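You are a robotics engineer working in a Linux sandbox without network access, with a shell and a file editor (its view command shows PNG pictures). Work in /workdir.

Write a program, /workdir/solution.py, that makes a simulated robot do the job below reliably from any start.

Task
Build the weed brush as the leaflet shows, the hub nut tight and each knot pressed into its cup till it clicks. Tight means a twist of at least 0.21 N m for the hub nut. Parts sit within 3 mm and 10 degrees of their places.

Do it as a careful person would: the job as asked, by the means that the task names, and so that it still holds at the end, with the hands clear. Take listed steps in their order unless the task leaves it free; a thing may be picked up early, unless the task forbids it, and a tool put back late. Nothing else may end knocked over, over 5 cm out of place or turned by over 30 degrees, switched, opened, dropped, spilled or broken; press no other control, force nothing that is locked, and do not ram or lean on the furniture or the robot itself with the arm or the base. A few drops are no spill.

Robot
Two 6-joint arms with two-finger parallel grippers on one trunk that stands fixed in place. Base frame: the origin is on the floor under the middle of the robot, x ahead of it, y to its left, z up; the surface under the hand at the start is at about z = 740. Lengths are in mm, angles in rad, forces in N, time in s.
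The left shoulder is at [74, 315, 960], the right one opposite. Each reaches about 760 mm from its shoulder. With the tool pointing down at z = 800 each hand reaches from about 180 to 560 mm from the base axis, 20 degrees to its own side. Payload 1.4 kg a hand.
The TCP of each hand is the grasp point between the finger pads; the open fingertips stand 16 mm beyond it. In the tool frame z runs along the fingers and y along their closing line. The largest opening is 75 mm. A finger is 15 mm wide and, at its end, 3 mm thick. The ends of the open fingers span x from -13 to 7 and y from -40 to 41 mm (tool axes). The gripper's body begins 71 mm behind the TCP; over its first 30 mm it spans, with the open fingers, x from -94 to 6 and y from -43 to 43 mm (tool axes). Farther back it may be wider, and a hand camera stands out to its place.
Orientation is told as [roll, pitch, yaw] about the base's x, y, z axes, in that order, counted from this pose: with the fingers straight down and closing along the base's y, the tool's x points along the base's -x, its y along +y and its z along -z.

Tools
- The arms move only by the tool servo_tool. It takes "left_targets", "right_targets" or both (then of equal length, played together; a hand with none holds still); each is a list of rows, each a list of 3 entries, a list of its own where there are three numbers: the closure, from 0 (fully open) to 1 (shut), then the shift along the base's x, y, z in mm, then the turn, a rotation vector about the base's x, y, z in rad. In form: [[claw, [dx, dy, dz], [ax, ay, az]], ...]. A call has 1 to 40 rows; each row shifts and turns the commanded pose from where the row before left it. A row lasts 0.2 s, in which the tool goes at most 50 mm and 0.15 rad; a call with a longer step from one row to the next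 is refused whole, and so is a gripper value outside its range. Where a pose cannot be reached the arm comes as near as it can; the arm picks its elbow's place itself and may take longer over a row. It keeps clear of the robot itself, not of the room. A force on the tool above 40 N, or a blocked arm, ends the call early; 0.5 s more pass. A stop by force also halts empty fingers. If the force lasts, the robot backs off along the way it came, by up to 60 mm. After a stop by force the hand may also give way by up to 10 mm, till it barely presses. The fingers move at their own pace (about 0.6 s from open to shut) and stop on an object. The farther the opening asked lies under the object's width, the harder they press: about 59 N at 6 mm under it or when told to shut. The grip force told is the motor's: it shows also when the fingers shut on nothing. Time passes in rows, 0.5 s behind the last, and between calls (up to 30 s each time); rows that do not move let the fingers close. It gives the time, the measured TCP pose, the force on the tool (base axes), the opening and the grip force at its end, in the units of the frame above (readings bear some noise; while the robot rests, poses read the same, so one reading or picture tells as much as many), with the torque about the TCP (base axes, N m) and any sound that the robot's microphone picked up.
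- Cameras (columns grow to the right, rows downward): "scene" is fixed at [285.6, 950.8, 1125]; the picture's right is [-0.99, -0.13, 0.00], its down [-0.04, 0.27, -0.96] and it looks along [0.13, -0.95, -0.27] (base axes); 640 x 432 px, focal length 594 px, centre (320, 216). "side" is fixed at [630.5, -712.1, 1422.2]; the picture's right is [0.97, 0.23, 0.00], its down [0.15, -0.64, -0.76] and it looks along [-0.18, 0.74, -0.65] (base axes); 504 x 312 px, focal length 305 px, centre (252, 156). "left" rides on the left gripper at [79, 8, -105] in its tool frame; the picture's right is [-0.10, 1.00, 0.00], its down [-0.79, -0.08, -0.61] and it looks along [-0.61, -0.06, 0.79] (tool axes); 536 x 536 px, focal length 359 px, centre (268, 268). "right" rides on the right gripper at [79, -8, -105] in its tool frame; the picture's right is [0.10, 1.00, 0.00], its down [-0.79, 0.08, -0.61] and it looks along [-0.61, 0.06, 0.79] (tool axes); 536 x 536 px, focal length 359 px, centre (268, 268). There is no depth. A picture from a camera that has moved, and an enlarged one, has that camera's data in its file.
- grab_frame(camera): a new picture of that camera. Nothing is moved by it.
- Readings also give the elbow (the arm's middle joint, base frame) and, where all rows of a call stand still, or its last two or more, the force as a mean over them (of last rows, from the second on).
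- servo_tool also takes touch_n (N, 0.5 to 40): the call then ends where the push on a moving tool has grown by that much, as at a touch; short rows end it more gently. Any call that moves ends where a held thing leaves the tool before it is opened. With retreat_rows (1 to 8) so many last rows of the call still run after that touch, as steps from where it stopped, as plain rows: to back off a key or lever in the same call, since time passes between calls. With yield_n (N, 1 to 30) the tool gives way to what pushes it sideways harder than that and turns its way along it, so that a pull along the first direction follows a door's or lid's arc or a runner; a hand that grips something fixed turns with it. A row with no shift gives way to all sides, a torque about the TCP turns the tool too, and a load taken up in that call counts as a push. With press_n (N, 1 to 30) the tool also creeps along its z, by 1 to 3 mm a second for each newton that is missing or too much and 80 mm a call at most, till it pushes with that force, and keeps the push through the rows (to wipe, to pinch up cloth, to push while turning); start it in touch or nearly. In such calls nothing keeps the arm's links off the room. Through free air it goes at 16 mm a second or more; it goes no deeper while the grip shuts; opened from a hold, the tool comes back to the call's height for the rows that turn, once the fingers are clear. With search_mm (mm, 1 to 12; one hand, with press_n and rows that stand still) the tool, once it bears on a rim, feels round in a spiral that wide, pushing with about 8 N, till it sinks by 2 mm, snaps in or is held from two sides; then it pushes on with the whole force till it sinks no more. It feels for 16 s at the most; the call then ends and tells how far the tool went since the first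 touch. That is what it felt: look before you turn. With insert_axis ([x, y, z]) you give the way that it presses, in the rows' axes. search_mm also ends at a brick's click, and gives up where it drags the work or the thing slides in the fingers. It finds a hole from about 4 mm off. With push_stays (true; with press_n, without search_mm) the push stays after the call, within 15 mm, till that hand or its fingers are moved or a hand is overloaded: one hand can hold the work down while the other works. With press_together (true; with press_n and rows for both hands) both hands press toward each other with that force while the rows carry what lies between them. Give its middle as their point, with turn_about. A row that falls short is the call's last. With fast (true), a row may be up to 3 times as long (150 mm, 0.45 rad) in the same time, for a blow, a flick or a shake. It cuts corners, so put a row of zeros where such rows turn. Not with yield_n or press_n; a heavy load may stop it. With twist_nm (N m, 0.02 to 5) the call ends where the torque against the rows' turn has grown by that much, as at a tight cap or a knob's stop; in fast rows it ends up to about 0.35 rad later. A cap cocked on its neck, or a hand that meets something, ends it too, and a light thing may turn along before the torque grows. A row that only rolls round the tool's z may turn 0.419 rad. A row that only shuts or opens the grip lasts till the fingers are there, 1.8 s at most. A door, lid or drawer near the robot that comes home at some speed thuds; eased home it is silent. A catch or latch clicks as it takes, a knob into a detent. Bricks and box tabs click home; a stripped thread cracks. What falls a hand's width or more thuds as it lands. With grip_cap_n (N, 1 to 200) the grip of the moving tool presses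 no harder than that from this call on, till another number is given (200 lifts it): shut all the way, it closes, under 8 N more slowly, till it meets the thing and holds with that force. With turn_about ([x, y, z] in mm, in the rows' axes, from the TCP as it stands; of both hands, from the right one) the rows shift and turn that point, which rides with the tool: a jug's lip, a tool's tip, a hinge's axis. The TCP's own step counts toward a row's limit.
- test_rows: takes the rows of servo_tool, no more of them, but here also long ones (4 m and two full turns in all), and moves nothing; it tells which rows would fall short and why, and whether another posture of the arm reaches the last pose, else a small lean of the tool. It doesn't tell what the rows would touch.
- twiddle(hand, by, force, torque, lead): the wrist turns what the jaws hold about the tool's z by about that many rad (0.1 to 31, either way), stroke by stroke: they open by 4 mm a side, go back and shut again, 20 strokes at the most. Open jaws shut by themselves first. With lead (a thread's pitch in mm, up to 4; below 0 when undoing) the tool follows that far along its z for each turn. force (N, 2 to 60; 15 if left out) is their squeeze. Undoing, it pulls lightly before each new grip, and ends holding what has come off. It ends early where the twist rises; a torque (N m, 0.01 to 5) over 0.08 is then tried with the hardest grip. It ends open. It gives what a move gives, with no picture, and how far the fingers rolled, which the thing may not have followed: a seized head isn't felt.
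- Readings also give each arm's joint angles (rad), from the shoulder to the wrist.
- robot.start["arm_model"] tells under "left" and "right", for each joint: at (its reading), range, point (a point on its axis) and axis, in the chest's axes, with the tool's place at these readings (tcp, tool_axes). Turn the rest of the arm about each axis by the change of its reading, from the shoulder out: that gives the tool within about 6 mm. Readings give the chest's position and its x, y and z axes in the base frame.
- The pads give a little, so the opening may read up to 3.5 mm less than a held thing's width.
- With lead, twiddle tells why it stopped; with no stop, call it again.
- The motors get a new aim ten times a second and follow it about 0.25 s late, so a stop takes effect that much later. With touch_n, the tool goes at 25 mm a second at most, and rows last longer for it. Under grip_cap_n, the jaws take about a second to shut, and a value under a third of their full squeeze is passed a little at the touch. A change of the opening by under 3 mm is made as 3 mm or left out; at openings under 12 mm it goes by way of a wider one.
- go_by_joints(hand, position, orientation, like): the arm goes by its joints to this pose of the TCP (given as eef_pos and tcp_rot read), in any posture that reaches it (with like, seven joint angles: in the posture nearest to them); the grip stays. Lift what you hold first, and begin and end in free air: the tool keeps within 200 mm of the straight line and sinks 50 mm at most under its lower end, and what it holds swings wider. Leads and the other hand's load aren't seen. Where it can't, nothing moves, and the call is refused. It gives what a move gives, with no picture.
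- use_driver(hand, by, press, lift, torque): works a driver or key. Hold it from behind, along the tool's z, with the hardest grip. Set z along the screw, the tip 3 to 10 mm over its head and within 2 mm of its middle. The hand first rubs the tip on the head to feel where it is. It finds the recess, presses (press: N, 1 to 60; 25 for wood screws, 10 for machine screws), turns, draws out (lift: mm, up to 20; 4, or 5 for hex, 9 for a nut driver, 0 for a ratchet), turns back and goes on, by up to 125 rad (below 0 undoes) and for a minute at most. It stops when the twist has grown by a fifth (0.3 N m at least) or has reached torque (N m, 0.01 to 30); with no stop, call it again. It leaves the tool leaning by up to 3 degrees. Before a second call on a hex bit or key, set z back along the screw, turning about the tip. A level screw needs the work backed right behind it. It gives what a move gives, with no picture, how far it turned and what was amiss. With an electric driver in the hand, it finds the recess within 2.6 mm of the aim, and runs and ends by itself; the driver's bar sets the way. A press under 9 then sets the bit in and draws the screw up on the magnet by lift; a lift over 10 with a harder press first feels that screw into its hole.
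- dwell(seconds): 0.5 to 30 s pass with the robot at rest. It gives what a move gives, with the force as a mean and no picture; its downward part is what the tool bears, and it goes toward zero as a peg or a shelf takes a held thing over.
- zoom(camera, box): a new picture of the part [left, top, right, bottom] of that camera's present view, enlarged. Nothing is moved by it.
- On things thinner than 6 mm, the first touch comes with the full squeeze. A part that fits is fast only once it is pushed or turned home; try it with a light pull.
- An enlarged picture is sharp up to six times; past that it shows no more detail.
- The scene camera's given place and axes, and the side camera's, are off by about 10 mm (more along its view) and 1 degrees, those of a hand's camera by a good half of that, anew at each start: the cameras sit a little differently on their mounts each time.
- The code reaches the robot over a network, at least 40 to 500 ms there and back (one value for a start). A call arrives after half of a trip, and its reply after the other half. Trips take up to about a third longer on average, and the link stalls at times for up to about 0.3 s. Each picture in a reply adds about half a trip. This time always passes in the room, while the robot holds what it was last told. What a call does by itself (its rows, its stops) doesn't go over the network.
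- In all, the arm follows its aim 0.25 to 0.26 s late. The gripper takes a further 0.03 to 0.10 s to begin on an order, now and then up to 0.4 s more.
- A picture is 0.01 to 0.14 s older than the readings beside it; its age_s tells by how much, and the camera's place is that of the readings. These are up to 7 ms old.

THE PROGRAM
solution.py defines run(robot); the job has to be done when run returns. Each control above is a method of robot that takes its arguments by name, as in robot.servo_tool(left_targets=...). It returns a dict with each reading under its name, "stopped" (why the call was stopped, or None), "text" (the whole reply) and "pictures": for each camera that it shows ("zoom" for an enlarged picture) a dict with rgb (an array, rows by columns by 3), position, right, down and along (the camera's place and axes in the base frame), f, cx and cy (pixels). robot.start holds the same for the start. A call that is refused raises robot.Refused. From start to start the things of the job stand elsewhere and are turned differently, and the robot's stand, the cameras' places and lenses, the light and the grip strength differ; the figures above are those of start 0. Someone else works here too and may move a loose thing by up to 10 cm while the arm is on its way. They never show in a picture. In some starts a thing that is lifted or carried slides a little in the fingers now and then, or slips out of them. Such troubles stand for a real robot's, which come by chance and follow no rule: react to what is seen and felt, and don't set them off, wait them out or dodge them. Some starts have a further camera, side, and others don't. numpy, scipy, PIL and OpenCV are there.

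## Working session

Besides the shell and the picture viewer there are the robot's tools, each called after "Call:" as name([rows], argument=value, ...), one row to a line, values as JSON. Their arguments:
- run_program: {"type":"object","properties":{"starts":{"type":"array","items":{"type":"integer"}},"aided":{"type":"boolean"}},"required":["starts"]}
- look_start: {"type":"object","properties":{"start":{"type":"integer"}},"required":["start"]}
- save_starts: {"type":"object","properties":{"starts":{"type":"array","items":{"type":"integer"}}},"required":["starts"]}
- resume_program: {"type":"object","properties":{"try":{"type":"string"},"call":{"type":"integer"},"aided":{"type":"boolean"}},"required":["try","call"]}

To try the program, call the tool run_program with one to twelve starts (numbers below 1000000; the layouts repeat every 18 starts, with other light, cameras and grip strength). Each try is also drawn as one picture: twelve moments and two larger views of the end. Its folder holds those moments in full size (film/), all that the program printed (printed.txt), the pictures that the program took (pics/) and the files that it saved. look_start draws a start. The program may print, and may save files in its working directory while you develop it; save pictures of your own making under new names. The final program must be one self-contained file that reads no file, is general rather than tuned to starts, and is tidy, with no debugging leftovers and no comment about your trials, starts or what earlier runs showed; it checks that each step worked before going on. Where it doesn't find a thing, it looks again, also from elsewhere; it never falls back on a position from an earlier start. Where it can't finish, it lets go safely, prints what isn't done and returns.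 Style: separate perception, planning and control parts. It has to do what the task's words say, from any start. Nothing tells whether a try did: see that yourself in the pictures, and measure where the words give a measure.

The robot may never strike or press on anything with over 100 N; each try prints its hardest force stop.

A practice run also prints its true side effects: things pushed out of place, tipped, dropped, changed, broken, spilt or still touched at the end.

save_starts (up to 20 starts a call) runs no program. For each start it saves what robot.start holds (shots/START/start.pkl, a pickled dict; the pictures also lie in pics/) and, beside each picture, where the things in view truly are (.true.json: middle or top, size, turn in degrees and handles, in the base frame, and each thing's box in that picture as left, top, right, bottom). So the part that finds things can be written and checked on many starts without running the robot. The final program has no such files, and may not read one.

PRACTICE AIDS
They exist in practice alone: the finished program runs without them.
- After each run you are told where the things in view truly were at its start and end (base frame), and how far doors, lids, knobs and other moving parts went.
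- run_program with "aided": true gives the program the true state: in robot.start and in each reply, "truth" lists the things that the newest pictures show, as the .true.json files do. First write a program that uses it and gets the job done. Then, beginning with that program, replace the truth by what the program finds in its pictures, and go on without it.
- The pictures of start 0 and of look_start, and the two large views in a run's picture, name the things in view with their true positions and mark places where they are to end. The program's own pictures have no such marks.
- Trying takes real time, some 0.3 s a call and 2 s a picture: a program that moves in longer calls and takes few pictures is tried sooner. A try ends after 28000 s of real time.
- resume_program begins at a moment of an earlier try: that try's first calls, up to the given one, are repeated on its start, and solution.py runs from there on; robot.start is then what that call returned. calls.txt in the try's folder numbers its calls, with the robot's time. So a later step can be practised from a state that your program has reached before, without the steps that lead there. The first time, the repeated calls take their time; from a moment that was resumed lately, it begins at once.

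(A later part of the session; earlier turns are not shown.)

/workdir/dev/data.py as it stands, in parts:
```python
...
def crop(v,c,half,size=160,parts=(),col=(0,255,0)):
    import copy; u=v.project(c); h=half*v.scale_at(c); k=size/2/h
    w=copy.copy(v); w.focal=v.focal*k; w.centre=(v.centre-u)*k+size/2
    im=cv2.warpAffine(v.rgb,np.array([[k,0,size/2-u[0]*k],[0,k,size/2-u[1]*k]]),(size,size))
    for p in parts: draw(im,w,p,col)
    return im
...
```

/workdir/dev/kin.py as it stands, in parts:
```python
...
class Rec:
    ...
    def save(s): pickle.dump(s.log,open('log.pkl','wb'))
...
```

Call:
run_program(starts=[1000,1001,1002,1003,1004,1005,1006,1007,1008,1009], aided=false)

```text
start 1000: the program ran to its end; ended at 1630 s after 807 calls; force stops 0; side effects: none; picture: runs/036_start1000/film.png
truly, at the start (base frame, mm): drive hub middle [390.0, 204.0, 756.0], turned -95.0 degrees; hub nut middle [518.0, -370.0, 759.0], turned -52.0 degrees; white knot middle [460.0, 225.0, 779.0], turned -90.0 degrees; white knot middle [460.0, 281.0, 779.0], turned -90.0 degrees; white knot middle [460.0, 337.0, 779.0], turned -90.0 degrees; white knot middle [634.0, -256.0, 758.0], turned -99.0 degrees; white knot middle [460.0, -130.0, 758.0], turned -111.0 degrees; white knot middle [392.0, -190.0, 758.0], turned -141.0 degrees; brown knot middle [549.0, 176.0, 758.0], turned 32.0 degrees; brown knot middle [652.0, 218.0, 758.0], turned 58.0 degrees; brown knot middle [520.0, 337.0, 779.0], turned -90.0 degrees; brown knot middle [602.0, -123.0, 758.0], turned 50.0 degrees; brown knot middle [520.0, -221.0, 779.0], turned -90.0 degrees; brown knot middle [384.0, -292.0, 757.0], turned 151.0 degrees; black knot middle [447.0, 183.0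, 758.0], turned 62.0 degrees; black knot middle [635.0, 297.0, 758.0], turned 32.0 degrees
truly, at the end (base frame, mm): drive hub middle [557.0, 30.0, 766.0], turned -87.0 degrees; hub nut middle [557.0, 30.0, 784.0], turned -26.0 degrees; white knot middle [607.0, 4.0, 790.0], turned -104.0 degrees; white knot middle [555.0, 86.0, 790.0], turned -104.0 degrees; white knot middle [604.0, 60.0, 790.0], turned -119.0 degrees; white knot middle [510.0, 0.0, 790.0], turned -16.0 degrees; white knot middle [507.0, 56.0, 790.0], turned -176.0 degrees; white knot middle [559.0, -26.0, 790.0], turned -179.0 degrees; brown knot middle [456.0, 26.0, 790.0], turned 53.0 degrees; brown knot middle [503.0, 115.0, 790.0], turned -158.0 degrees; brown knot middle [658.0, 34.0, 790.0], turned -118.0 degrees; brown knot middle [510.0, -60.0, 790.0], turned 108.0 degrees; brown knot middle [611.0, -56.0, 790.0], turned -76.0 degrees; brown knot middle [604.0, 119.0, 790.0], turned -24.0 degrees; black knot middle [647.0, -17.0, 790.0], turned 177.0 degrees; black knot middle [472.0, -24.0, 790.0], turned 98.0 degrees
The hub nut has borne a twist of 0.37 N m.
A white knot has clicked home.
A white knot has clicked home.
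A white knot has clicked home.
A white knot has clicked home.
A white knot has clicked home.
A white knot has clicked home.
A brown knot has clicked home.
A brown knot has clicked home.
A brown knot has clicked home.
A brown knot has clicked home.
A brown knot has clicked home.
A brown knot has clicked home.
A black knot has clicked home.
A black knot has clicked home.
A black knot has clicked home.
A black knot has clicked home.
A black knot has clicked home.
A black knot has clicked home.
The weed brush is built.

start 1001: the program ran to its end; ended at 1545 s after 836 calls; force stops 0; side effects: none; picture: runs/036_start1001/film.png
truly, at the start (base frame, mm): drive hub middle [384.0, 392.0, 756.0], turned 62.0 degrees; hub nut middle [296.0, -205.0, 759.0], turned -48.0 degrees; white knot middle [532.0, 184.0, 758.0], turned 43.0 degrees; white knot middle [360.0, 281.0, 779.0], turned -90.0 degrees; white knot middle [360.0, 337.0, 779.0], turned -90.0 degrees; white knot middle [360.0, -165.0, 779.0], turned -90.0 degrees; white knot middle [546.0, -240.0, 758.0], turned -69.0 degrees; white knot middle [298.0, -112.0, 758.0], turned 73.0 degrees; brown knot middle [420.0, 225.0, 779.0], turned -90.0 degrees; brown knot middle [523.0, 278.0, 758.0], turned 37.0 degrees; brown knot middle [537.0, 317.0, 758.0], turned 40.0 degrees; brown knot middle [420.0, -165.0, 779.0], turned -90.0 degrees; brown knot middle [537.0, -113.0, 758.0], turned 11.0 degrees; brown knot middle [454.0, -316.0, 758.0], turned 67.0 degrees; black knot middle [318.0, 221.0, 758.0], turned -175.0 degrees; black knot middle [480.0, 281.0, 779.0], turned -90.0 degrees
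truly, at the end (base frame, mm): drive hub middle [454.0, 29.0, 766.0], turned 90.0 degrees; hub nut middle [454.0, 30.0, 784.0], turned -74.0 degrees; white knot middle [405.0, 2.0, 790.0], turned -157.0 degrees; white knot middle [503.0, 57.0, 790.0], turned -111.0 degrees; white knot middle [454.0, 86.0, 790.0], turned -122.0 degrees; white knot middle [502.0, 1.0, 790.0], turned -82.0 degrees; white knot middle [406.0, 58.0, 790.0], turned 158.0 degrees; white knot middle [454.0, -26.0, 790.0], turned -163.0 degrees; brown knot middle [505.0, 117.0, 790.0], turned -100.0 degrees; brown knot middle [403.0, -58.0, 790.0], turned -150.0 degrees; brown knot middle [504.0, -58.0, 790.0], turned 26.0 degrees; brown knot middle [555.0, 29.0, 790.0], turned -77.0 degrees; brown knot middle [353.0, 30.0, 790.0], turned -103.0 degrees; brown knot middle [404.0, 117.0, 790.0], turned -125.0 degrees; black knot middle [454.0, -71.0, 790.0], turned 104.0 degrees; black knot middle [541.0, -21.0, 790.0], turned -113.0 degrees
The hub nut has borne a twist of 0.40 N m.
A white knot has clicked home.
A white knot has clicked home.
A white knot has clicked home.
A white knot has clicked home.
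A white knot has clicked home.
Trouble: the white knot has moved in the left hand.
A white knot has clicked home.
A brown knot has clicked home.
A brown knot has clicked home.
A brown knot has clicked home.
A brown knot has clicked home.
A brown knot has clicked home.
Trouble: the brown knot slipped out of the left hand.
Trouble: the left hand did not get hold of the brown knot.
Trouble: the left hand did not get hold of the brown knot.
Trouble: the brown knot has moved in the right hand.
A brown knot has clicked home.
A black knot has clicked home.
A black knot has clicked home.
Trouble: the black knot has moved in the right hand.
A black knot has clicked home.
A black knot has clicked home.
A black knot has clicked home.
A black knot has clicked home.
The weed brush is built.

start 1002: the program ran to its end; ended at 1565 s after 816 calls; force stops 0; side effects: none; picture: runs/036_start1002/film.png
truly, at the start (base frame, mm): drive hub middle [342.0, -91.0, 756.0], turned -141.0 degrees; hub nut middle [436.0, -344.0, 759.0], turned -168.0 degrees; white knot middle [386.0, 175.0, 758.0], turned 0.0 degrees; white knot middle [460.0, 178.0, 758.0], turned 63.0 degrees; white knot middle [410.0, 337.0, 779.0], turned -90.0 degrees; white knot middle [377.0, -156.0, 758.0], turned -172.0 degrees; white knot middle [410.0, -221.0, 779.0], turned -90.0 degrees; white knot middle [353.0, 31.0, 758.0], turned -18.0 degrees; brown knot middle [470.0, 225.0, 779.0], turned -90.0 degrees; brown knot middle [592.0, 284.0, 758.0], turned 14.0 degrees; brown knot middle [579.0, 344.0, 758.0], turned 17.0 degrees; brown knot middle [549.0, -122.0, 758.0], turned 4.0 degrees; brown knot middle [594.0, -124.0, 758.0], turned -115.0 degrees; brown knot middle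 [373.0, -259.0, 758.0], turned 138.0 degrees; black knot middle [539.0, 196.0, 759.0], turned 57.0 degrees; black knot middle [595.0, 241.0, 758.0], turned -46.0 degrees
truly, at the end (base frame, mm): drive hub middle [506.0, 30.0, 766.0], turned -150.0 degrees; hub nut middle [505.0, 30.0, 784.0], turned -155.0 degrees; white knot middle [457.0, 58.0, 790.0], turned 136.0 degrees; white knot middle [505.0, -26.0, 790.0], turned 133.0 degrees; white knot middle [554.0, 58.0, 790.0], turned -120.0 degrees; white knot middle [457.0, 2.0, 790.0], turned 138.0 degrees; white knot middle [554.0, 2.0, 790.0], turned -71.0 degrees; white knot middle [505.0, 86.0, 790.0], turned -140.0 degrees; brown knot middle [606.0, 30.0, 790.0], turned -104.0 degrees; brown knot middle [556.0, -57.0, 790.0], turned 49.0 degrees; brown knot middle [454.0, 118.0, 790.0], turned 160.0 degrees; brown knot middle [404.0, 30.0, 790.0], turned 126.0 degrees; brown knot middle [555.0, 118.0, 790.0], turned -21.0 degrees; brown knot middle [455.0, -57.0, 790.0], turned 118.0 degrees; black knot middle [418.0, -20.0, 790.0], turned 153.0 degrees; black knot middle [593.0, -20.0, 790.0], turned -21.0 degrees
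The hub nut has borne a twist of 0.39 N m.
A white knot has clicked home.
A white knot has clicked home.
A white knot has clicked home.
A white knot has clicked home.
A white knot has clicked home.
A white knot has clicked home.
A brown knot has clicked home.
A brown knot has clicked home.
A brown knot has clicked home.
A brown knot has clicked home.
Trouble: the brown knot has moved in the left hand.
A brown knot has clicked home.
A brown knot has clicked home.
A black knot has clicked home.
A black knot has clicked home.
A black knot has clicked home.
A black knot has clicked home.
A black knot has clicked home.
A black knot has clicked home.
The weed brush is built.

start 1003: the program ran to its end; ended at 1622 s after 785 calls; force stops 0; side effects: none; picture: runs/036_start1003/film.png
truly, at the start (base frame, mm): drive hub middle [343.0, 322.0, 756.0], turned -111.0 degrees; hub nut middle [598.0, -293.0, 759.0], turned -76.0 degrees; white knot middle [438.0, 183.0, 758.0], turned 52.0 degrees; white knot middle [410.0, 281.0, 779.0], turned -90.0 degrees; white knot middle [568.0, 273.0, 758.0], turned -42.0 degrees; white knot middle [410.0, -165.0, 779.0], turned -90.0 degrees; white knot middle [365.0, -228.0, 758.0], turned 177.0 degrees; white knot middle [610.0, -170.0, 758.0], turned 7.0 degrees; brown knot middle [470.0, 225.0, 779.0], turned -90.0 degrees; brown knot middle [470.0, 281.0, 779.0], turned -90.0 degrees; brown knot middle [550.0, 365.0, 758.0], turned 102.0 degrees; brown knot middle [384.0, -125.0, 758.0], turned 139.0 degrees; brown knot middle [458.0, -114.0, 758.0], turned 108.0 degrees; brown knot middle [445.0, -333.0, 758.0], turned -127.0 degrees; black knot middle [523.0, 172.0, 758.0], turned -101.0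 degrees; black knot middle [530.0, 281.0, 779.0], turned -90.0 degrees
truly, at the end (base frame, mm): drive hub middle [506.0, 29.0, 766.0], turned -150.0 degrees; hub nut middle [506.0, 29.0, 784.0], turned -57.0 degrees; white knot middle [506.0, -27.0, 790.0], turned 132.0 degrees; white knot middle [555.0, 57.0, 790.0], turned -116.0 degrees; white knot middle [458.0, 2.0, 790.0], turned 106.0 degrees; white knot middle [555.0, 1.0, 790.0], turned -73.0 degrees; white knot middle [506.0, 85.0, 790.0], turned 147.0 degrees; white knot middle [458.0, 58.0, 790.0], turned -144.0 degrees; brown knot middle [607.0, 29.0, 790.0], turned -107.0 degrees; brown knot middle [557.0, 117.0, 790.0], turned -108.0 degrees; brown knot middle [405.0, 30.0, 790.0], turned 68.0 degrees; brown knot middle [556.0, -58.0, 790.0], turned 111.0 degrees; brown knot middle [455.0, -58.0, 790.0], turned -118.0 degrees; brown knot middle [456.0, 117.0, 790.0], turned -125.0 degrees; black knot middle [506.0, -72.0, 790.0], turned 4.0 degrees; black knot middle [594.0, 80.0, 790.0], turned -111.0 degrees
The hub nut has borne a twist of 0.43 N m.
A white knot has clicked home.
A white knot has clicked home.
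Trouble: the white knot has moved in the right hand.
A white knot has clicked home.
A white knot has clicked home.
A white knot has clicked home.
A white knot has clicked home.
A brown knot has clicked home.
A brown knot has clicked home.
A brown knot has clicked home.
A brown knot has clicked home.
A brown knot has clicked home.
A brown knot has clicked home.
A black knot has clicked home.
A black knot has clicked home.
A black knot has clicked home.
A black knot has clicked home.
A black knot has clicked home.
A black knot has clicked home.
The weed brush is built.

start 1004: the program ran to its end; ended at 1460 s after 736 calls; force stops 0; side effects: none; picture: runs/036_start1004/film.png
truly, at the start (base frame, mm): drive hub middle [305.0, 383.0, 756.0], turned -71.0 degrees; hub nut middle [444.0, -315.0, 759.0], turned -161.0 degrees; white knot middle [325.0, 218.0, 758.0], turned -20.0 degrees; white knot middle [360.0, 281.0, 779.0], turned -90.0 degrees; white knot middle [325.0, 326.0, 758.0], turned -156.0 degrees; white knot middle [360.0, -165.0, 779.0], turned -90.0 degrees; white knot middle [323.0, -220.0, 758.0], turned -149.0 degrees; white knot middle [560.0, -184.0, 758.0], turned -9.0 degrees; brown knot middle [420.0, 225.0, 779.0], turned -90.0 degrees; brown knot middle [530.0, 272.0, 758.0], turned 112.0 degrees; brown knot middle [480.0, 337.0, 779.0], turned -61.0 degrees; brown knot middle [426.0, -115.0, 758.0], turned 93.0 degrees; brown knot middle [420.0, -221.0, 779.0], turned -90.0 degrees; brown knot middle [298.0, -143.0, 758.0], turned 20.0 degrees; black knot middle [473.0, 191.0, 758.0], turned 107.0 degrees; black knot middle [531.0, 217.0, 758.0], turned 66.0 degrees
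truly, at the end (base frame, mm): drive hub middle [456.0, 30.0, 766.0], turned -30.0 degrees; hub nut middle [455.0, 30.0, 784.0], turned -72.0 degrees; white knot middle [455.0, -26.0, 790.0], turned 178.0 degrees; white knot middle [504.0, 58.0, 790.0], turned -114.0 degrees; white knot middle [407.0, 2.0, 790.0], turned 127.0 degrees; white knot middle [455.0, 86.0, 790.0], turned -59.0 degrees; white knot middle [407.0, 58.0, 790.0], turned -154.0 degrees; white knot middle [504.0, 2.0, 790.0], turned -13.0 degrees; brown knot middle [506.0, 117.0, 790.0], turned -97.0 degrees; brown knot middle [354.0, 30.0, 790.0], turned -146.0 degrees; brown knot middle [556.0, 30.0, 790.0], turned -99.0 degrees; brown knot middle [405.0, 117.0, 790.0], turned 141.0 degrees; brown knot middle [506.0, -58.0, 790.0], turned -75.0 degrees; brown knot middle [405.0, -58.0, 790.0], turned 43.0 degrees; black knot middle [368.0, 80.0, 790.0], turned -147.0 degrees; black knot middle [368.0, -21.0, 790.0], turned -147.0 degrees
The hub nut has borne a twist of 0.36 N m.
A white knot has clicked home.
A white knot has clicked home.
A white knot has clicked home.
A white knot has clicked home.
A white knot has clicked home.
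A white knot has clicked home.
A brown knot has clicked home.
A brown knot has clicked home.
A brown knot has clicked home.
A brown knot has clicked home.
A brown knot has clicked home.
A brown knot has clicked home.
A black knot has clicked home.
A black knot has clicked home.
A black knot has clicked home.
A black knot has clicked home.
A black knot has clicked home.
A black knot has clicked home.
The weed brush is built.

start 1005: the program ran to its end; ended at 1732 s after 818 calls; force stops 0; side effects: none; picture: runs/036_start1005/film.png
truly, at the start (base frame, mm): drive hub middle [270.0, 136.0, 755.0], turned -141.0 degrees; hub nut middle [299.0, -103.0, 759.0], turned -160.0 degrees; white knot middle [363.0, 196.0, 779.0], turned -81.0 degrees; white knot middle [323.0, 326.0, 758.0], turned 140.0 degrees; white knot middle [418.0, 191.0, 758.0], turned 74.0 degrees; white knot middle [360.0, -165.0, 779.0], turned -90.0 degrees; white knot middle [322.0, -220.0, 758.0], turned 144.0 degrees; white knot middle [288.0, -334.0, 758.0], turned -165.0 degrees; brown knot middle [420.0, 225.0, 779.0], turned -90.0 degrees; brown knot middle [420.0, 281.0, 779.0], turned -90.0 degrees; brown knot middle [527.0, 239.0, 758.0], turned 180.0 degrees; brown knot middle [360.0, -122.0, 758.0], turned 34.0 degrees; brown knot middle [539.0, -172.0, 758.0], turned 126.0 degrees; brown knot middle [567.0, -308.0, 758.0], turned 138.0 degrees; black knot middle [536.0, 176.0, 758.0], turned -105.0 degrees; black knot middle [538.0, 282.0, 758.0], turned -100.0 degrees
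truly, at the end (base frame, mm): drive hub middle [453.0, 30.0, 766.0], turned 94.0 degrees; hub nut middle [453.0, 30.0, 784.0], turned -154.0 degrees; white knot middle [502.0, 58.0, 790.0], turned -93.0 degrees; white knot middle [453.0, -26.0, 790.0], turned -148.0 degrees; white knot middle [405.0, 2.0, 790.0], turned 166.0 degrees; white knot middle [502.0, 2.0, 790.0], turned -78.0 degrees; white knot middle [405.0, 58.0, 790.0], turned -75.0 degrees; white knot middle [454.0, 86.0, 790.0], turned -57.0 degrees; brown knot middle [554.0, 29.0, 790.0], turned -109.0 degrees; brown knot middle [505.0, 117.0, 790.0], turned -111.0 degrees; brown knot middle [503.0, -58.0, 790.0], turned -169.0 degrees; brown knot middle [352.0, 31.0, 790.0], turned -100.0 degrees; brown knot middle [402.0, -57.0, 790.0], turned -37.0 degrees; brown knot middle [404.0, 118.0, 790.0], turned 139.0 degrees; black knot middle [540.0, -21.0, 790.0], turned -2.0 degrees; black knot middle [453.0, -71.0, 790.0], turned -3.0 degrees
Trouble: the hub cannot be taken as planned.
Trouble: the hub cannot be taken as planned.
The hub nut has borne a twist of 0.36 N m.
A white knot has clicked home.
A white knot has clicked home.
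A white knot has clicked home.
Trouble: the white knot has moved in the left hand.
A white knot has clicked home.
A white knot has clicked home.
A white knot has clicked home.
A brown knot has clicked home.
A brown knot has clicked home.
A brown knot has clicked home.
A brown knot has clicked home.
A brown knot has clicked home.
Trouble: the brown knot has moved in the right hand.
A brown knot has clicked home.
A black knot has clicked home.
A black knot has clicked home.
A black knot has clicked home.
A black knot has clicked home.
A black knot has clicked home.
A black knot has clicked home.
The weed brush is built.

start 1006: the program ran to its end; ended at 1553 s after 843 calls; force stops 0; side effects: none; picture: runs/036_start1006/film.png
truly, at the start (base frame, mm): drive hub middle [199.0, 39.0, 754.0], turned -66.0 degrees; hub nut middle [486.0, -192.0, 759.0], turned 45.0 degrees; white knot middle [343.0, 25.0, 779.0], turned -45.0 degrees; white knot middle [303.0, 64.0, 779.0], turned -45.0 degrees; white knot middle [385.0, 67.0, 779.0], turned -22.0 degrees; white knot middle [634.0, -186.0, 758.0], turned -32.0 degrees; white knot middle [658.0, -291.0, 779.0], turned -45.0 degrees; white knot middle [541.0, -313.0, 754.0], turned -67.0 degrees; brown knot middle [480.0, 158.0, 758.0], turned 80.0 degrees; brown knot middle [346.0, 107.0, 779.0], turned -45.0 degrees; brown knot middle [382.0, 230.0, 758.0], turned 49.0 degrees; brown knot middle [715.0, -99.0, 758.0], turned -121.0 degrees; brown knot middle [585.0, -235.0, 758.0], turned 115.0 degrees; brown knot middle [597.0, -367.0, 755.0], turned -91.0 degrees; black knot middle [428.0, 110.0, 779.0], turned -45.0 degrees; black knot middle [422.0, 208.0, 758.0], turned 118.0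 degrees
truly, at the end (base frame, mm): drive hub middle [549.0, -47.0, 766.0], turned -105.0 degrees; hub nut middle [549.0, -47.0, 784.0], turned 41.0 degrees; white knot middle [603.0, -31.0, 790.0], turned -67.0 degrees; white knot middle [590.0, -86.0, 790.0], turned -80.0 degrees; white knot middle [536.0, -101.0, 790.0], turned -47.0 degrees; white knot middle [509.0, -8.0, 790.0], turned 74.0 degrees; white knot middle [496.0, -62.0, 790.0], turned 12.0 degrees; white knot middle [563.0, 8.0, 790.0], turned -22.0 degrees; brown knot middle [578.0, -144.0, 790.0], turned 21.0 degrees; brown knot middle [647.0, -71.0, 790.0], turned -79.0 degrees; brown knot middle [479.0, -120.0, 790.0], turned -2.0 degrees; brown knot middle [451.0, -23.0, 790.0], turned 123.0 degrees; brown knot middle [521.0, 50.0, 790.0], turned -9.0 degrees; brown knot middle [619.0, 26.0, 790.0], turned 143.0 degrees; black knot middle [646.0, -19.0, 790.0], turned -44.0 degrees; black knot middle [525.0, -145.0, 790.0], turned 87.0 degrees
The hub nut has borne a twist of 0.37 N m.
A white knot has clicked home.
Trouble: the right hand did not get hold of the white knot.
A white knot has clicked home.
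A white knot has clicked home.
A white knot has clicked home.
A white knot has clicked home.
A white knot has clicked home.
A brown knot has clicked home.
A brown knot has clicked home.
A brown knot has clicked home.
A brown knot has clicked home.
A brown knot has clicked home.
Trouble: the brown knot has moved in the left hand.
A brown knot has clicked home.
A black knot has clicked home.
A black knot has clicked home.
A black knot has clicked home.
A black knot has clicked home.
A black knot has clicked home.
A black knot has clicked home.
The weed brush is built.

start 1007: the program ran to its end; ended at 1460 s after 712 calls; force stops 0; side effects: none; picture: runs/036_start1007/film.png
truly, at the start (base frame, mm): drive hub middle [484.0, 339.0, 756.0], turned 93.0 degrees; hub nut middle [308.0, -217.0, 759.0], turned -2.0 degrees; white knot middle [322.0, 231.0, 758.0], turned 170.0 degrees; white knot middle [540.0, 189.0, 758.0], turned -18.0 degrees; white knot middle [360.0, 287.0, 779.0], turned -90.0 degrees; white knot middle [360.0, -215.0, 779.0], turned -90.0 degrees; white knot middle [360.0, -271.0, 779.0], turned -90.0 degrees; white knot middle [458.0, -400.0, 758.0], turned -42.0 degrees; brown knot middle [530.0, 248.0, 758.0], turned -30.0 degrees; brown knot middle [420.0, 231.0, 779.0], turned -90.0 degrees; brown knot middle [420.0, 287.0, 779.0], turned -90.0 degrees; brown knot middle [394.0, -180.0, 758.0], turned -71.0 degrees; brown knot middle [549.0, -207.0, 758.0], turned -144.0 degrees; brown knot middle [332.0, -356.0, 758.0], turned -152.0 degrees; black knot middle [536.0, 310.0, 758.0], turned -172.0 degrees; black knot middle [412.0, 128.0, 758.0], turned -88.0 degrees
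truly, at the end (base frame, mm): drive hub middle [454.0, -21.0, 766.0], turned 31.0 degrees; hub nut middle [454.0, -21.0, 784.0], turned -6.0 degrees; white knot middle [405.0, 6.0, 790.0], turned -135.0 degrees; white knot middle [453.0, 35.0, 790.0], turned 106.0 degrees; white knot middle [502.0, 8.0, 790.0], turned -122.0 degrees; white knot middle [455.0, -77.0, 790.0], turned -77.0 degrees; white knot middle [503.0, -48.0, 790.0], turned -65.0 degrees; white knot middle [406.0, -50.0, 790.0], turned -21.0 degrees; brown knot middle [405.0, -109.0, 790.0], turned -143.0 degrees; brown knot middle [506.0, -107.0, 790.0], turned -121.0 degrees; brown knot middle [555.0, -19.0, 790.0], turned -121.0 degrees; brown knot middle [402.0, 66.0, 790.0], turned -139.0 degrees; brown knot middle [353.0, -23.0, 790.0], turned 16.0 degrees; brown knot middle [503.0, 68.0, 790.0], turned -137.0 degrees; black knot middle [452.0, 80.0, 790.0], turned 26.0 degrees; black knot middle [540.0, 32.0, 790.0], turned 170.0 degrees
The hub nut has borne a twist of 0.35 N m.
A white knot has clicked home.
A white knot has clicked home.
A white knot has clicked home.
A white knot has clicked home.
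A white knot has clicked home.
A white knot has clicked home.
A brown knot has clicked home.
A brown knot has clicked home.
A brown knot has clicked home.
A brown knot has clicked home.
A brown knot has clicked home.
A brown knot has clicked home.
A black knot has clicked home.
A black knot has clicked home.
A black knot has clicked home.
A black knot has clicked home.
A black knot has clicked home.
A knot has clicked home.
The weed brush is built.

start 1008: the program ran to its end; ended at 1643 s after 734 calls; force stops 0; side effects: none; picture: runs/036_start1008/film.png
truly, at the start (base frame, mm): drive hub middle [348.0, 200.0, 756.0], turned -76.0 degrees; hub nut middle [595.0, -333.0, 759.0], turned -157.0 degrees; white knot middle [600.0, 222.0, 758.0], turned -6.0 degrees; white knot middle [470.0, 224.0, 779.0], turned 92.0 degrees; white knot middle [410.0, 337.0, 779.0], turned -90.0 degrees; white knot middle [580.0, -171.0, 758.0], turned 67.0 degrees; white knot middle [410.0, -221.0, 779.0], turned -90.0 degrees; white knot middle [619.0, -129.0, 758.0], turned -7.0 degrees; brown knot middle [552.0, 180.0, 758.0], turned 50.0 degrees; brown knot middle [591.0, 357.0, 758.0], turned -131.0 degrees; brown knot middle [470.0, 337.0, 779.0], turned -90.0 degrees; brown knot middle [470.0, -165.0, 779.0], turned -90.0 degrees; brown knot middle [569.0, -217.0, 758.0], turned 179.0 degrees; brown knot middle [353.0, -330.0, 758.0], turned -70.0 degrees; black knot middle [530.0, 225.0, 779.0], turned -90.0 degrees; black knot middle [530.0, 281.0, 779.0], turned -90.0 degrees
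truly, at the end (base frame, mm): drive hub middle [504.0, 29.0, 766.0], turned -90.0 degrees; hub nut middle [504.0, 30.0, 784.0], turned -134.0 degrees; white knot middle [504.0, -26.0, 790.0], turned 6.0 degrees; white knot middle [553.0, 2.0, 790.0], turned 74.0 degrees; white knot middle [553.0, 58.0, 790.0], turned -122.0 degrees; white knot middle [456.0, 2.0, 790.0], turned -151.0 degrees; white knot middle [504.0, 86.0, 790.0], turned -62.0 degrees; white knot middle [456.0, 58.0, 790.0], turned -57.0 degrees; brown knot middle [555.0, -58.0, 790.0], turned 25.0 degrees; brown knot middle [454.0, -58.0, 790.0], turned 114.0 degrees; brown knot middle [605.0, 30.0, 790.0], turned -122.0 degrees; brown knot middle [555.0, 117.0, 790.0], turned -61.0 degrees; brown knot middle [403.0, 30.0, 790.0], turned 97.0 degrees; brown knot middle [454.0, 117.0, 790.0], turned -172.0 degrees; black knot middle [504.0, 131.0, 790.0], turned -104.0 degrees; black knot middle [592.0, 80.0, 790.0], turned -109.0 degrees
The hub nut has borne a twist of 0.42 N m.
A white knot has clicked home.
A white knot has clicked home.
A white knot has clicked home.
A white knot has clicked home.
A white knot has clicked home.
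A white knot has clicked home.
A brown knot has clicked home.
A brown knot has clicked home.
A brown knot has clicked home.
A brown knot has clicked home.
A brown knot has clicked home.
A brown knot has clicked home.
A black knot has clicked home.
A black knot has clicked home.
A black knot has clicked home.
A black knot has clicked home.
A black knot has clicked home.
A black knot has clicked home.
The weed brush is built.

start 1009: the program ran to its end; ended at 1795 s after 743 calls; force stops 0; side effects: none; picture: runs/036_start1009/film.png
truly, at the start (base frame, mm): drive hub middle [340.0, 378.0, 756.0], turned -109.0 degrees; hub nut middle [587.0, -284.0, 759.0], turned -159.0 degrees; white knot middle [541.0, 181.0, 758.0], turned 89.0 degrees; white knot middle [586.0, 255.0, 758.0], turned 107.0 degrees; white knot middle [572.0, 294.0, 758.0], turned -11.0 degrees; white knot middle [410.0, -165.0, 779.0], turned -90.0 degrees; white knot middle [410.0, -221.0, 779.0], turned -90.0 degrees; white knot middle [563.0, -378.0, 758.0], turned -97.0 degrees; brown knot middle [418.0, 181.0, 758.0], turned 119.0 degrees; brown knot middle [597.0, 186.0, 758.0], turned -48.0 degrees; brown knot middle [470.0, 337.0, 779.0], turned -90.0 degrees; brown knot middle [465.0, -131.0, 758.0], turned 69.0 degrees; brown knot middle [470.0, -221.0, 779.0], turned -90.0 degrees; brown knot middle [401.0, -360.0, 758.0], turned 43.0 degrees; black knot middle [530.0, 225.0, 779.0], turned -90.0 degrees; black knot middle [470.0, 225.0, 780.0], turned 2.0 degrees
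truly, at the end (base frame, mm): drive hub middle [504.0, 29.0, 766.0], turned -150.0 degrees; hub nut middle [504.0, 29.0, 784.0], turned -138.0 degrees; white knot middle [456.0, 1.0, 790.0], turned -179.0 degrees; white knot middle [455.0, 57.0, 790.0], turned -149.0 degrees; white knot middle [505.0, -27.0, 790.0], turned -129.0 degrees; white knot middle [552.0, 58.0, 790.0], turned -64.0 degrees; white knot middle [553.0, 2.0, 790.0], turned -71.0 degrees; white knot middle [504.0, 85.0, 790.0], turned -55.0 degrees; brown knot middle [453.0, 116.0, 790.0], turned 133.0 degrees; brown knot middle [455.0, -59.0, 790.0], turned -122.0 degrees; brown knot middle [605.0, 30.0, 790.0], turned -121.0 degrees; brown knot middle [403.0, 28.0, 790.0], turned -49.0 degrees; brown knot middle [556.0, -58.0, 790.0], turned -79.0 degrees; brown knot middle [554.0, 117.0, 790.0], turned -14.0 degrees; black knot middle [592.0, -20.0, 790.0], turned -112.0 degrees; black knot middle [591.0, 81.0, 790.0], turned -8.0 degrees
The hub nut has borne a twist of 0.40 N m.
A white knot has clicked home.
A white knot has clicked home.
A white knot has clicked home.
A white knot has clicked home.
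A white knot has clicked home.
A white knot has clicked home.
A brown knot has clicked home.
A brown knot has clicked home.
A brown knot has clicked home.
A brown knot has clicked home.
A brown knot has clicked home.
A brown knot has clicked home.
A black knot has clicked home.
A black knot has clicked home.
A black knot has clicked home.
A black knot has clicked home.
A black knot has clicked home.
A black knot has clicked home.
The weed brush is built.
```

```bash
cd /workdir; ls runs | tail -15; ls runs/036_start1000; cmp solution.py tmp/solution_036.py && echo same; ./py -c "
from PIL import Image
im=Image.open('runs/036_start1000/film.png'); print(im.size)"; ls runs/036_start1000/film
```

```text
035_start114
035_start117
035_start118
035_start119
035_start232
036_start1000
036_start1001
036_start1002
036_start1003
036_start1004
036_start1005
036_start1006
036_start1007
036_start1008
036_start1009
calls.txt
film
film.png
pics
printed.txt
solution.py
same
(1280, 1000)
00_0s.png
01_39s.png
02_106s.png
03_174s.png
04_246s.png
05_379s.png
06_538s.png
07_833s.png
08_975s.png
09_1142s.png
10_1411s.png
11_1630s.png
```

View /workdir/runs/036_start1000/film.png

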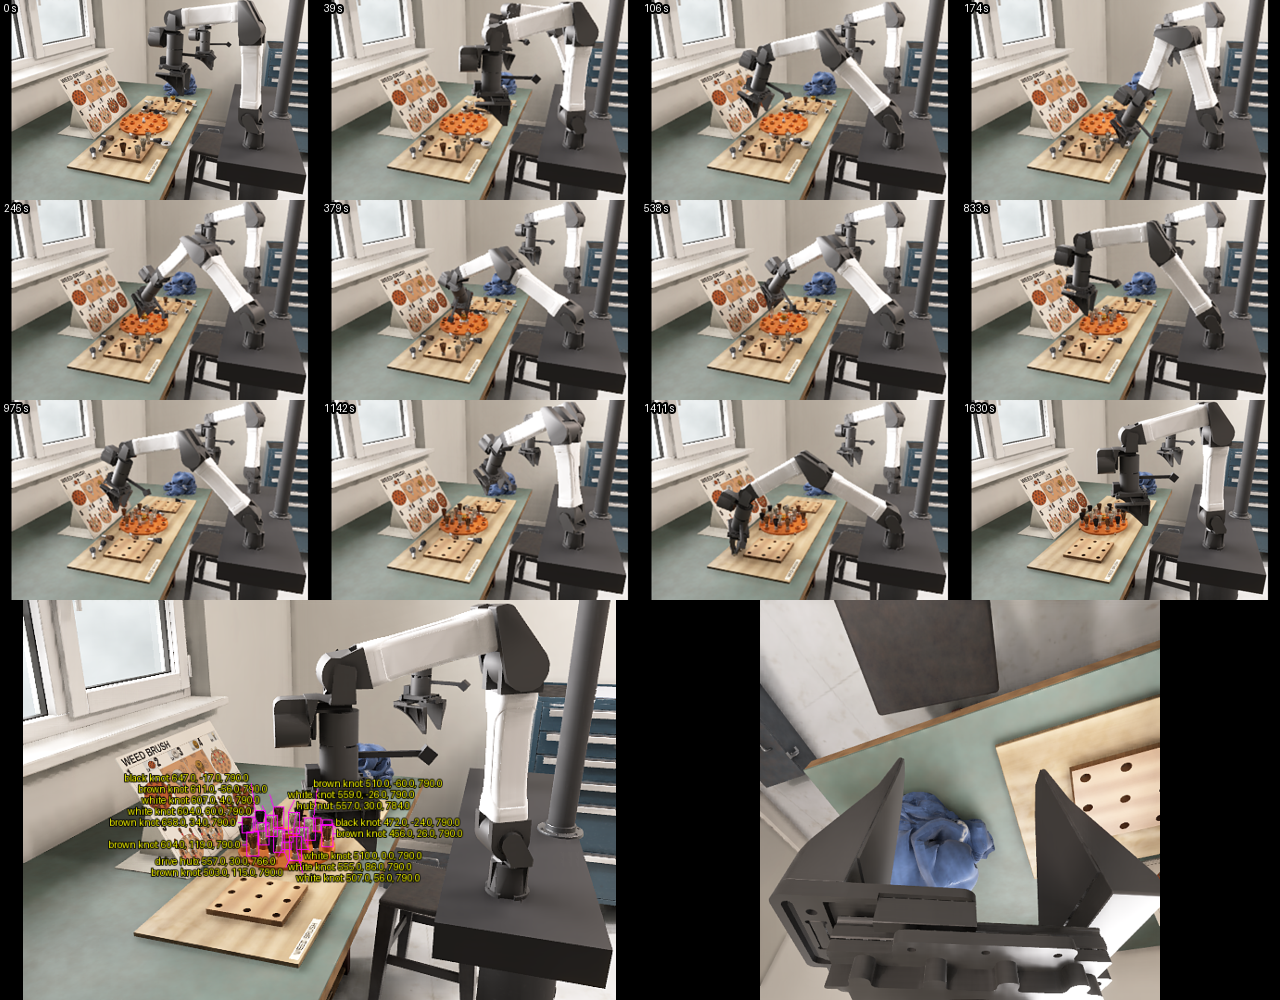

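```bash
cd /workdir; for s in 1000 1001 1007; do ls runs/036_start$s/pics | tail -8; tail -4 runs/036_start$s/printed.txt; done; cat > tmp/endsheet.py <<'E'
from PIL import Image, ImageDraw
import glob
ims=[]
for s in range(1000,1010):
    f=sorted(glob.glob(f'runs/036_start{s}/film/*.png'))[-1]
    im=Image.open(f).convert('RGB'); print(s,f,im.size)
    ImageDraw.Draw(im).text((5,5),str(s),fill=(255,0,0))
    ims.append(im)
w,h=ims[0].size
sh=Image.new('RGB',(w*3,h*4))
for i,im in enumerate(ims): sh.paste(im,((i%3)*w,(i//3)*h))
sh.save('tmp/end036.png')
E
./py tmp/endsheet.py
```

```text
857_zoom.json
857_zoom.png
860_zoom.json
860_zoom.png
863_zoom.json
863_zoom.png
866_zoom.json
866_zoom.png
A black knot has clicked home.
A black knot has clicked home.
A black knot has clicked home.
The weed brush is built.
872_zoom.json
872_zoom.png
873_zoom.json
873_zoom.png
884_zoom.json
884_zoom.png
885_zoom.json
885_zoom.png
A black knot has clicked home.
A black knot has clicked home.
A black knot has clicked home.
The weed brush is built.
746_zoom.json
746_zoom.png
747_zoom.json
747_zoom.png
759_zoom.json
759_zoom.png
760_zoom.json
760_zoom.png
A black knot has clicked home.
A black knot has clicked home.
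A knot has clicked home.
The weed brush is built.
1000 runs/036_start1000/film/11_1630s.png (640, 400)
1001 runs/036_start1001/film/11_1545s.png (640, 400)
1002 runs/036_start1002/film/11_1565s.png (640, 400)
1003 runs/036_start1003/film/11_1622s.png (640, 400)
1004 runs/036_start1004/film/11_1460s.png (640, 400)
1005 runs/036_start1005/film/11_1732s.png (640, 400)
1006 runs/036_start1006/film/11_1553s.png (640, 400)
1007 runs/036_start1007/film/11_1460s.png (640, 400)
1008 runs/036_start1008/film/11_1643s.png (640, 400)
1009 runs/036_start1009/film/11_1795s.png (640, 400)
```

View /workdir/tmp/end036.png

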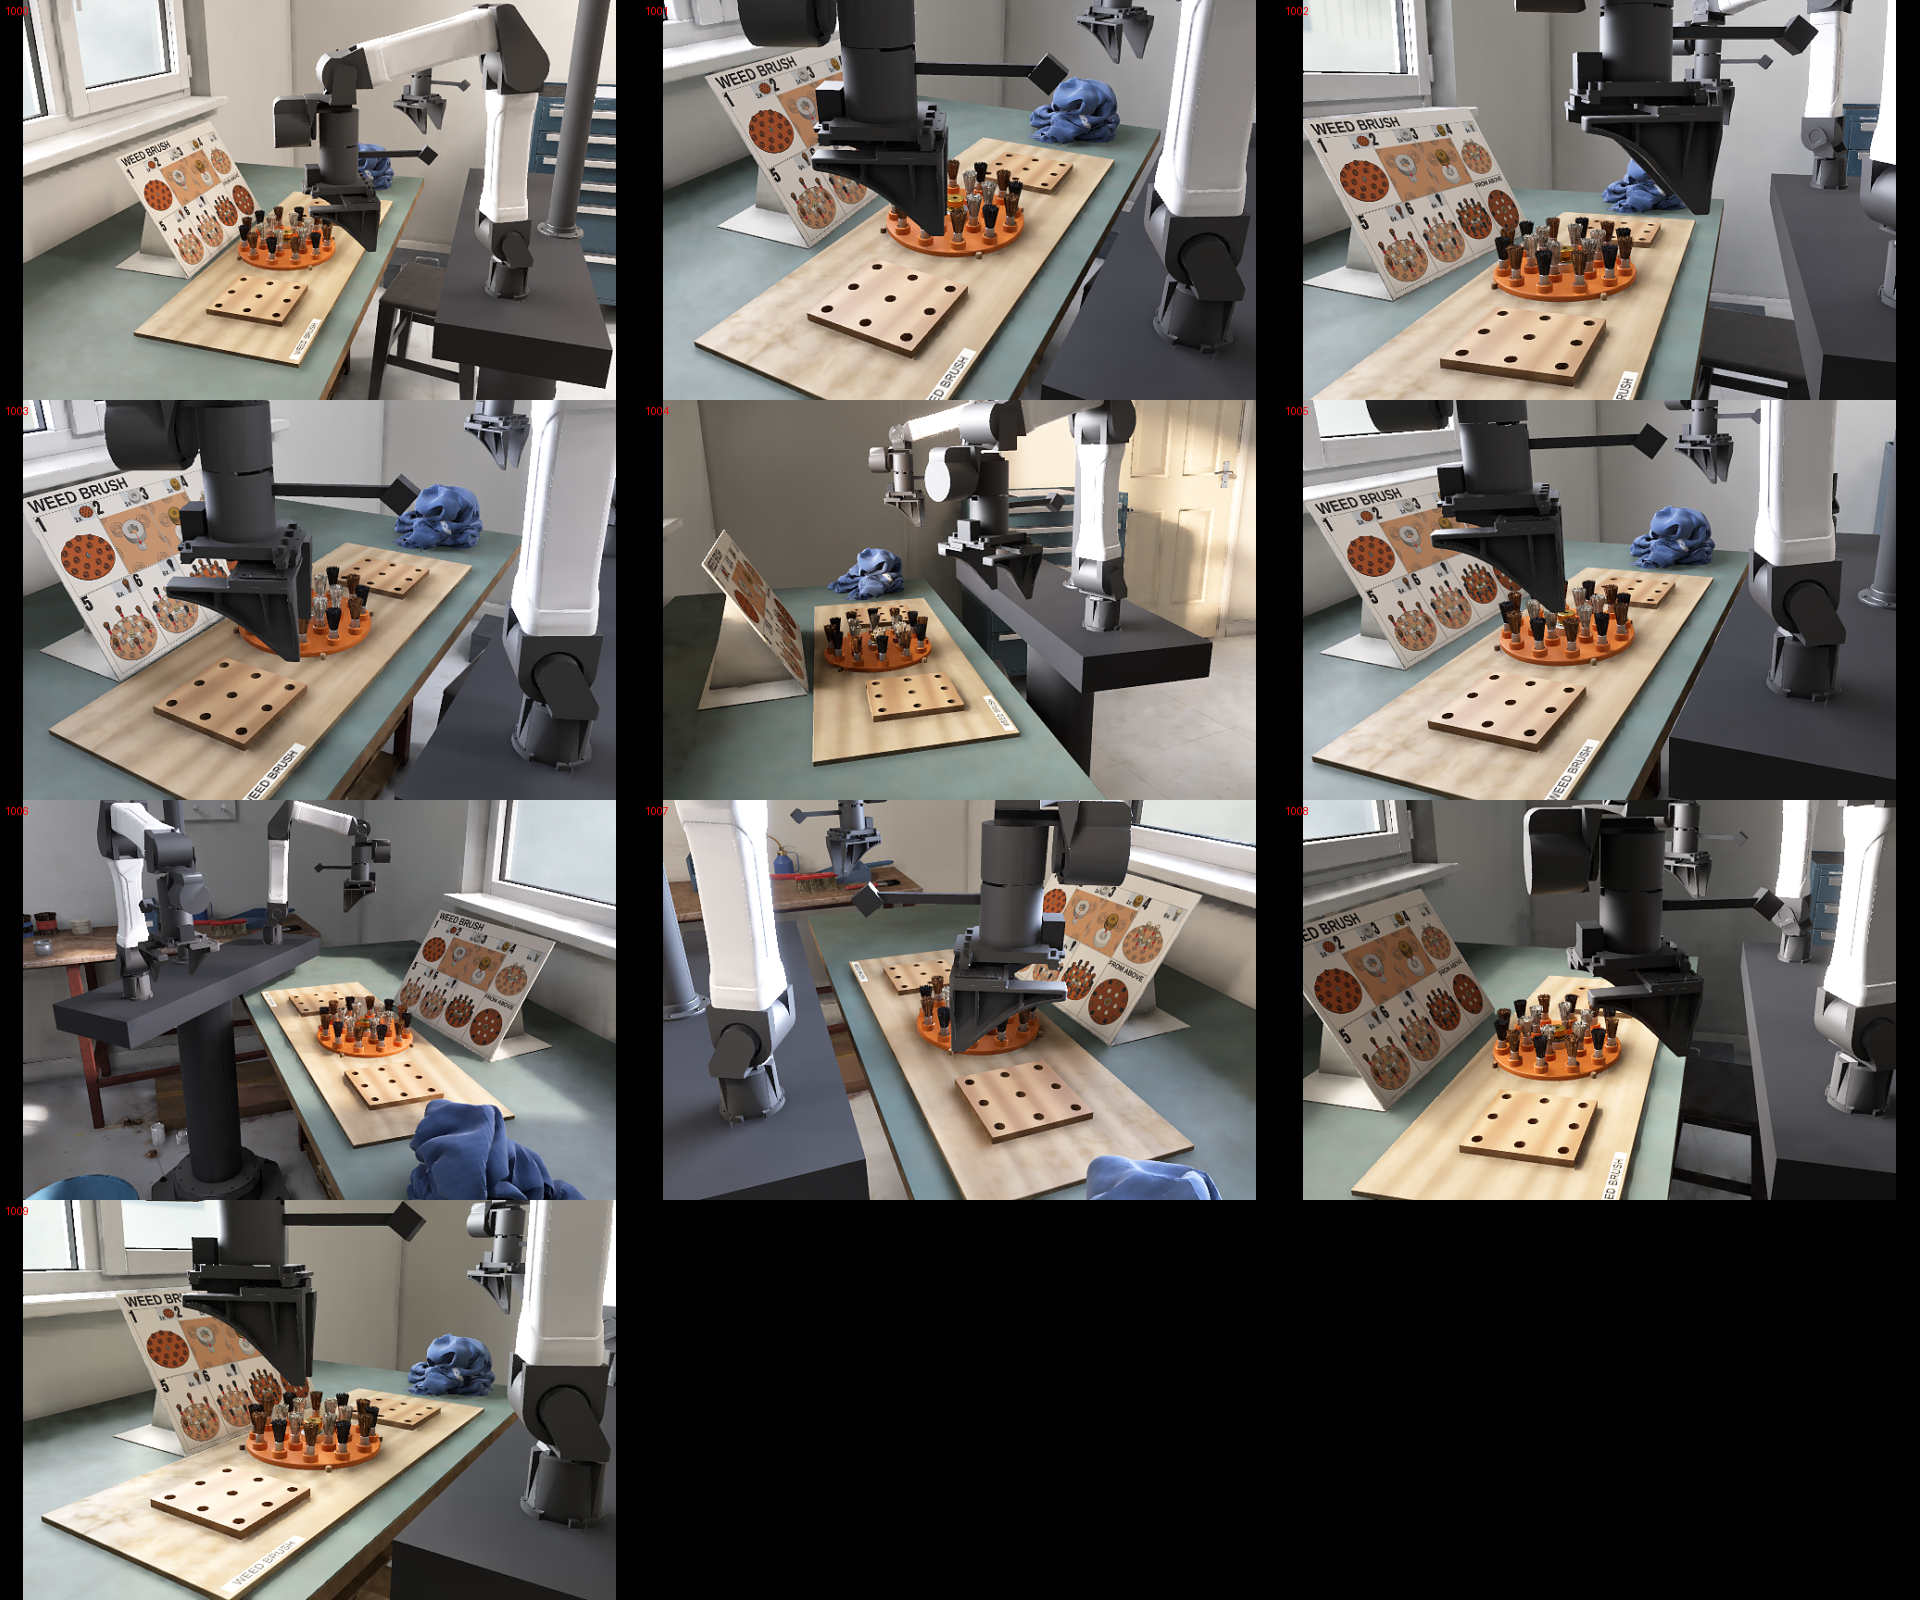

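```bash
cd /workdir; cat > tmp/endsheet2.py <<'E'
from PIL import Image, ImageDraw
import glob, json
cent={1000:(287,238),1001:(315,210),1002:(285,262),1003:(300,212),1004:(237,240),1005:(285,225),1006:(365,225),1007:(340,215),1008:(277,240),1009:(315,232)}
sh=Image.new('RGB',(4*480,3*360))
for i,(s,(x,y)) in enumerate(cent.items()):
    f=sorted(glob.glob(f'runs/036_start{s}/film/*.png'))[-1]
    im=Image.open(f).convert('RGB').crop((x-80,y-60,x+80,y+60)).resize((480,360),Image.LANCZOS)
    ImageDraw.Draw(im).text((5,5),str(s),fill=(255,0,0))
    sh.paste(im,((i%4)*480,(i//4)*360))
sh.save('tmp/end036b.png')
for s in (1001,1003,1005,1007):
    fs=sorted(glob.glob(f'runs/036_start{s}/pics/*.png'),key=lambda p:int(p.split('/')[-1].split('_')[0]))
    print(s,[f.split('/')[-1] for f in fs[-10:]])
E
./py tmp/endsheet2.py; tail -25 runs/036_start1007/calls.txt | cut -c1-160
```

```text
1001 ['830_zoom.png', '839_zoom.png', '840_zoom.png', '851_zoom.png', '852_zoom.png', '862_zoom.png', '872_zoom.png', '873_zoom.png', '884_zoom.png', '885_zoom.png']
1003 ['777_zoom.png', '788_zoom.png', '789_zoom.png', '799_zoom.png', '808_zoom.png', '809_zoom.png', '822_zoom.png', '823_zoom.png', '834_zoom.png', '835_zoom.png']
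1005 ['815_zoom.png', '824_zoom.png', '825_zoom.png', '836_zoom.png', '837_zoom.png', '848_zoom.png', '857_zoom.png', '858_zoom.png', '869_zoom.png', '870_zoom.png']
1007 ['706_zoom.png', '707_zoom.png', '718_zoom.png', '719_zoom.png', '732_zoom.png', '734_zoom.png', '746_zoom.png', '747_zoom.png', '759_zoom.png', '760_zoom.png']
688 1416.0 s zoom
689 1416.3 s zoom
690 1417.4 s test_rows
691 1418.9 s servo_tool
692 1420.2 s servo_tool
693 1421.7 s servo_tool
694 1422.5 s servo_tool
695 1423.8 s servo_tool
696 1425.1 s servo_tool
697 1426.6 s servo_tool
698 1429.3 s servo_tool
699 1433.2 s servo_tool
700 1437.6 s servo_tool
701 1437.8 s zoom
702 1438.0 s zoom
703 1440.4 s servo_tool
704 1442.3 s servo_tool
705 1444.2 s servo_tool
706 1445.6 s servo_tool
707 1447.7 s servo_tool
708 1450.0 s servo_tool
709 1451.1 s servo_tool
710 1452.6 s servo_tool
711 1456.3 s servo_tool
712 1459.8 s servo_tool
```

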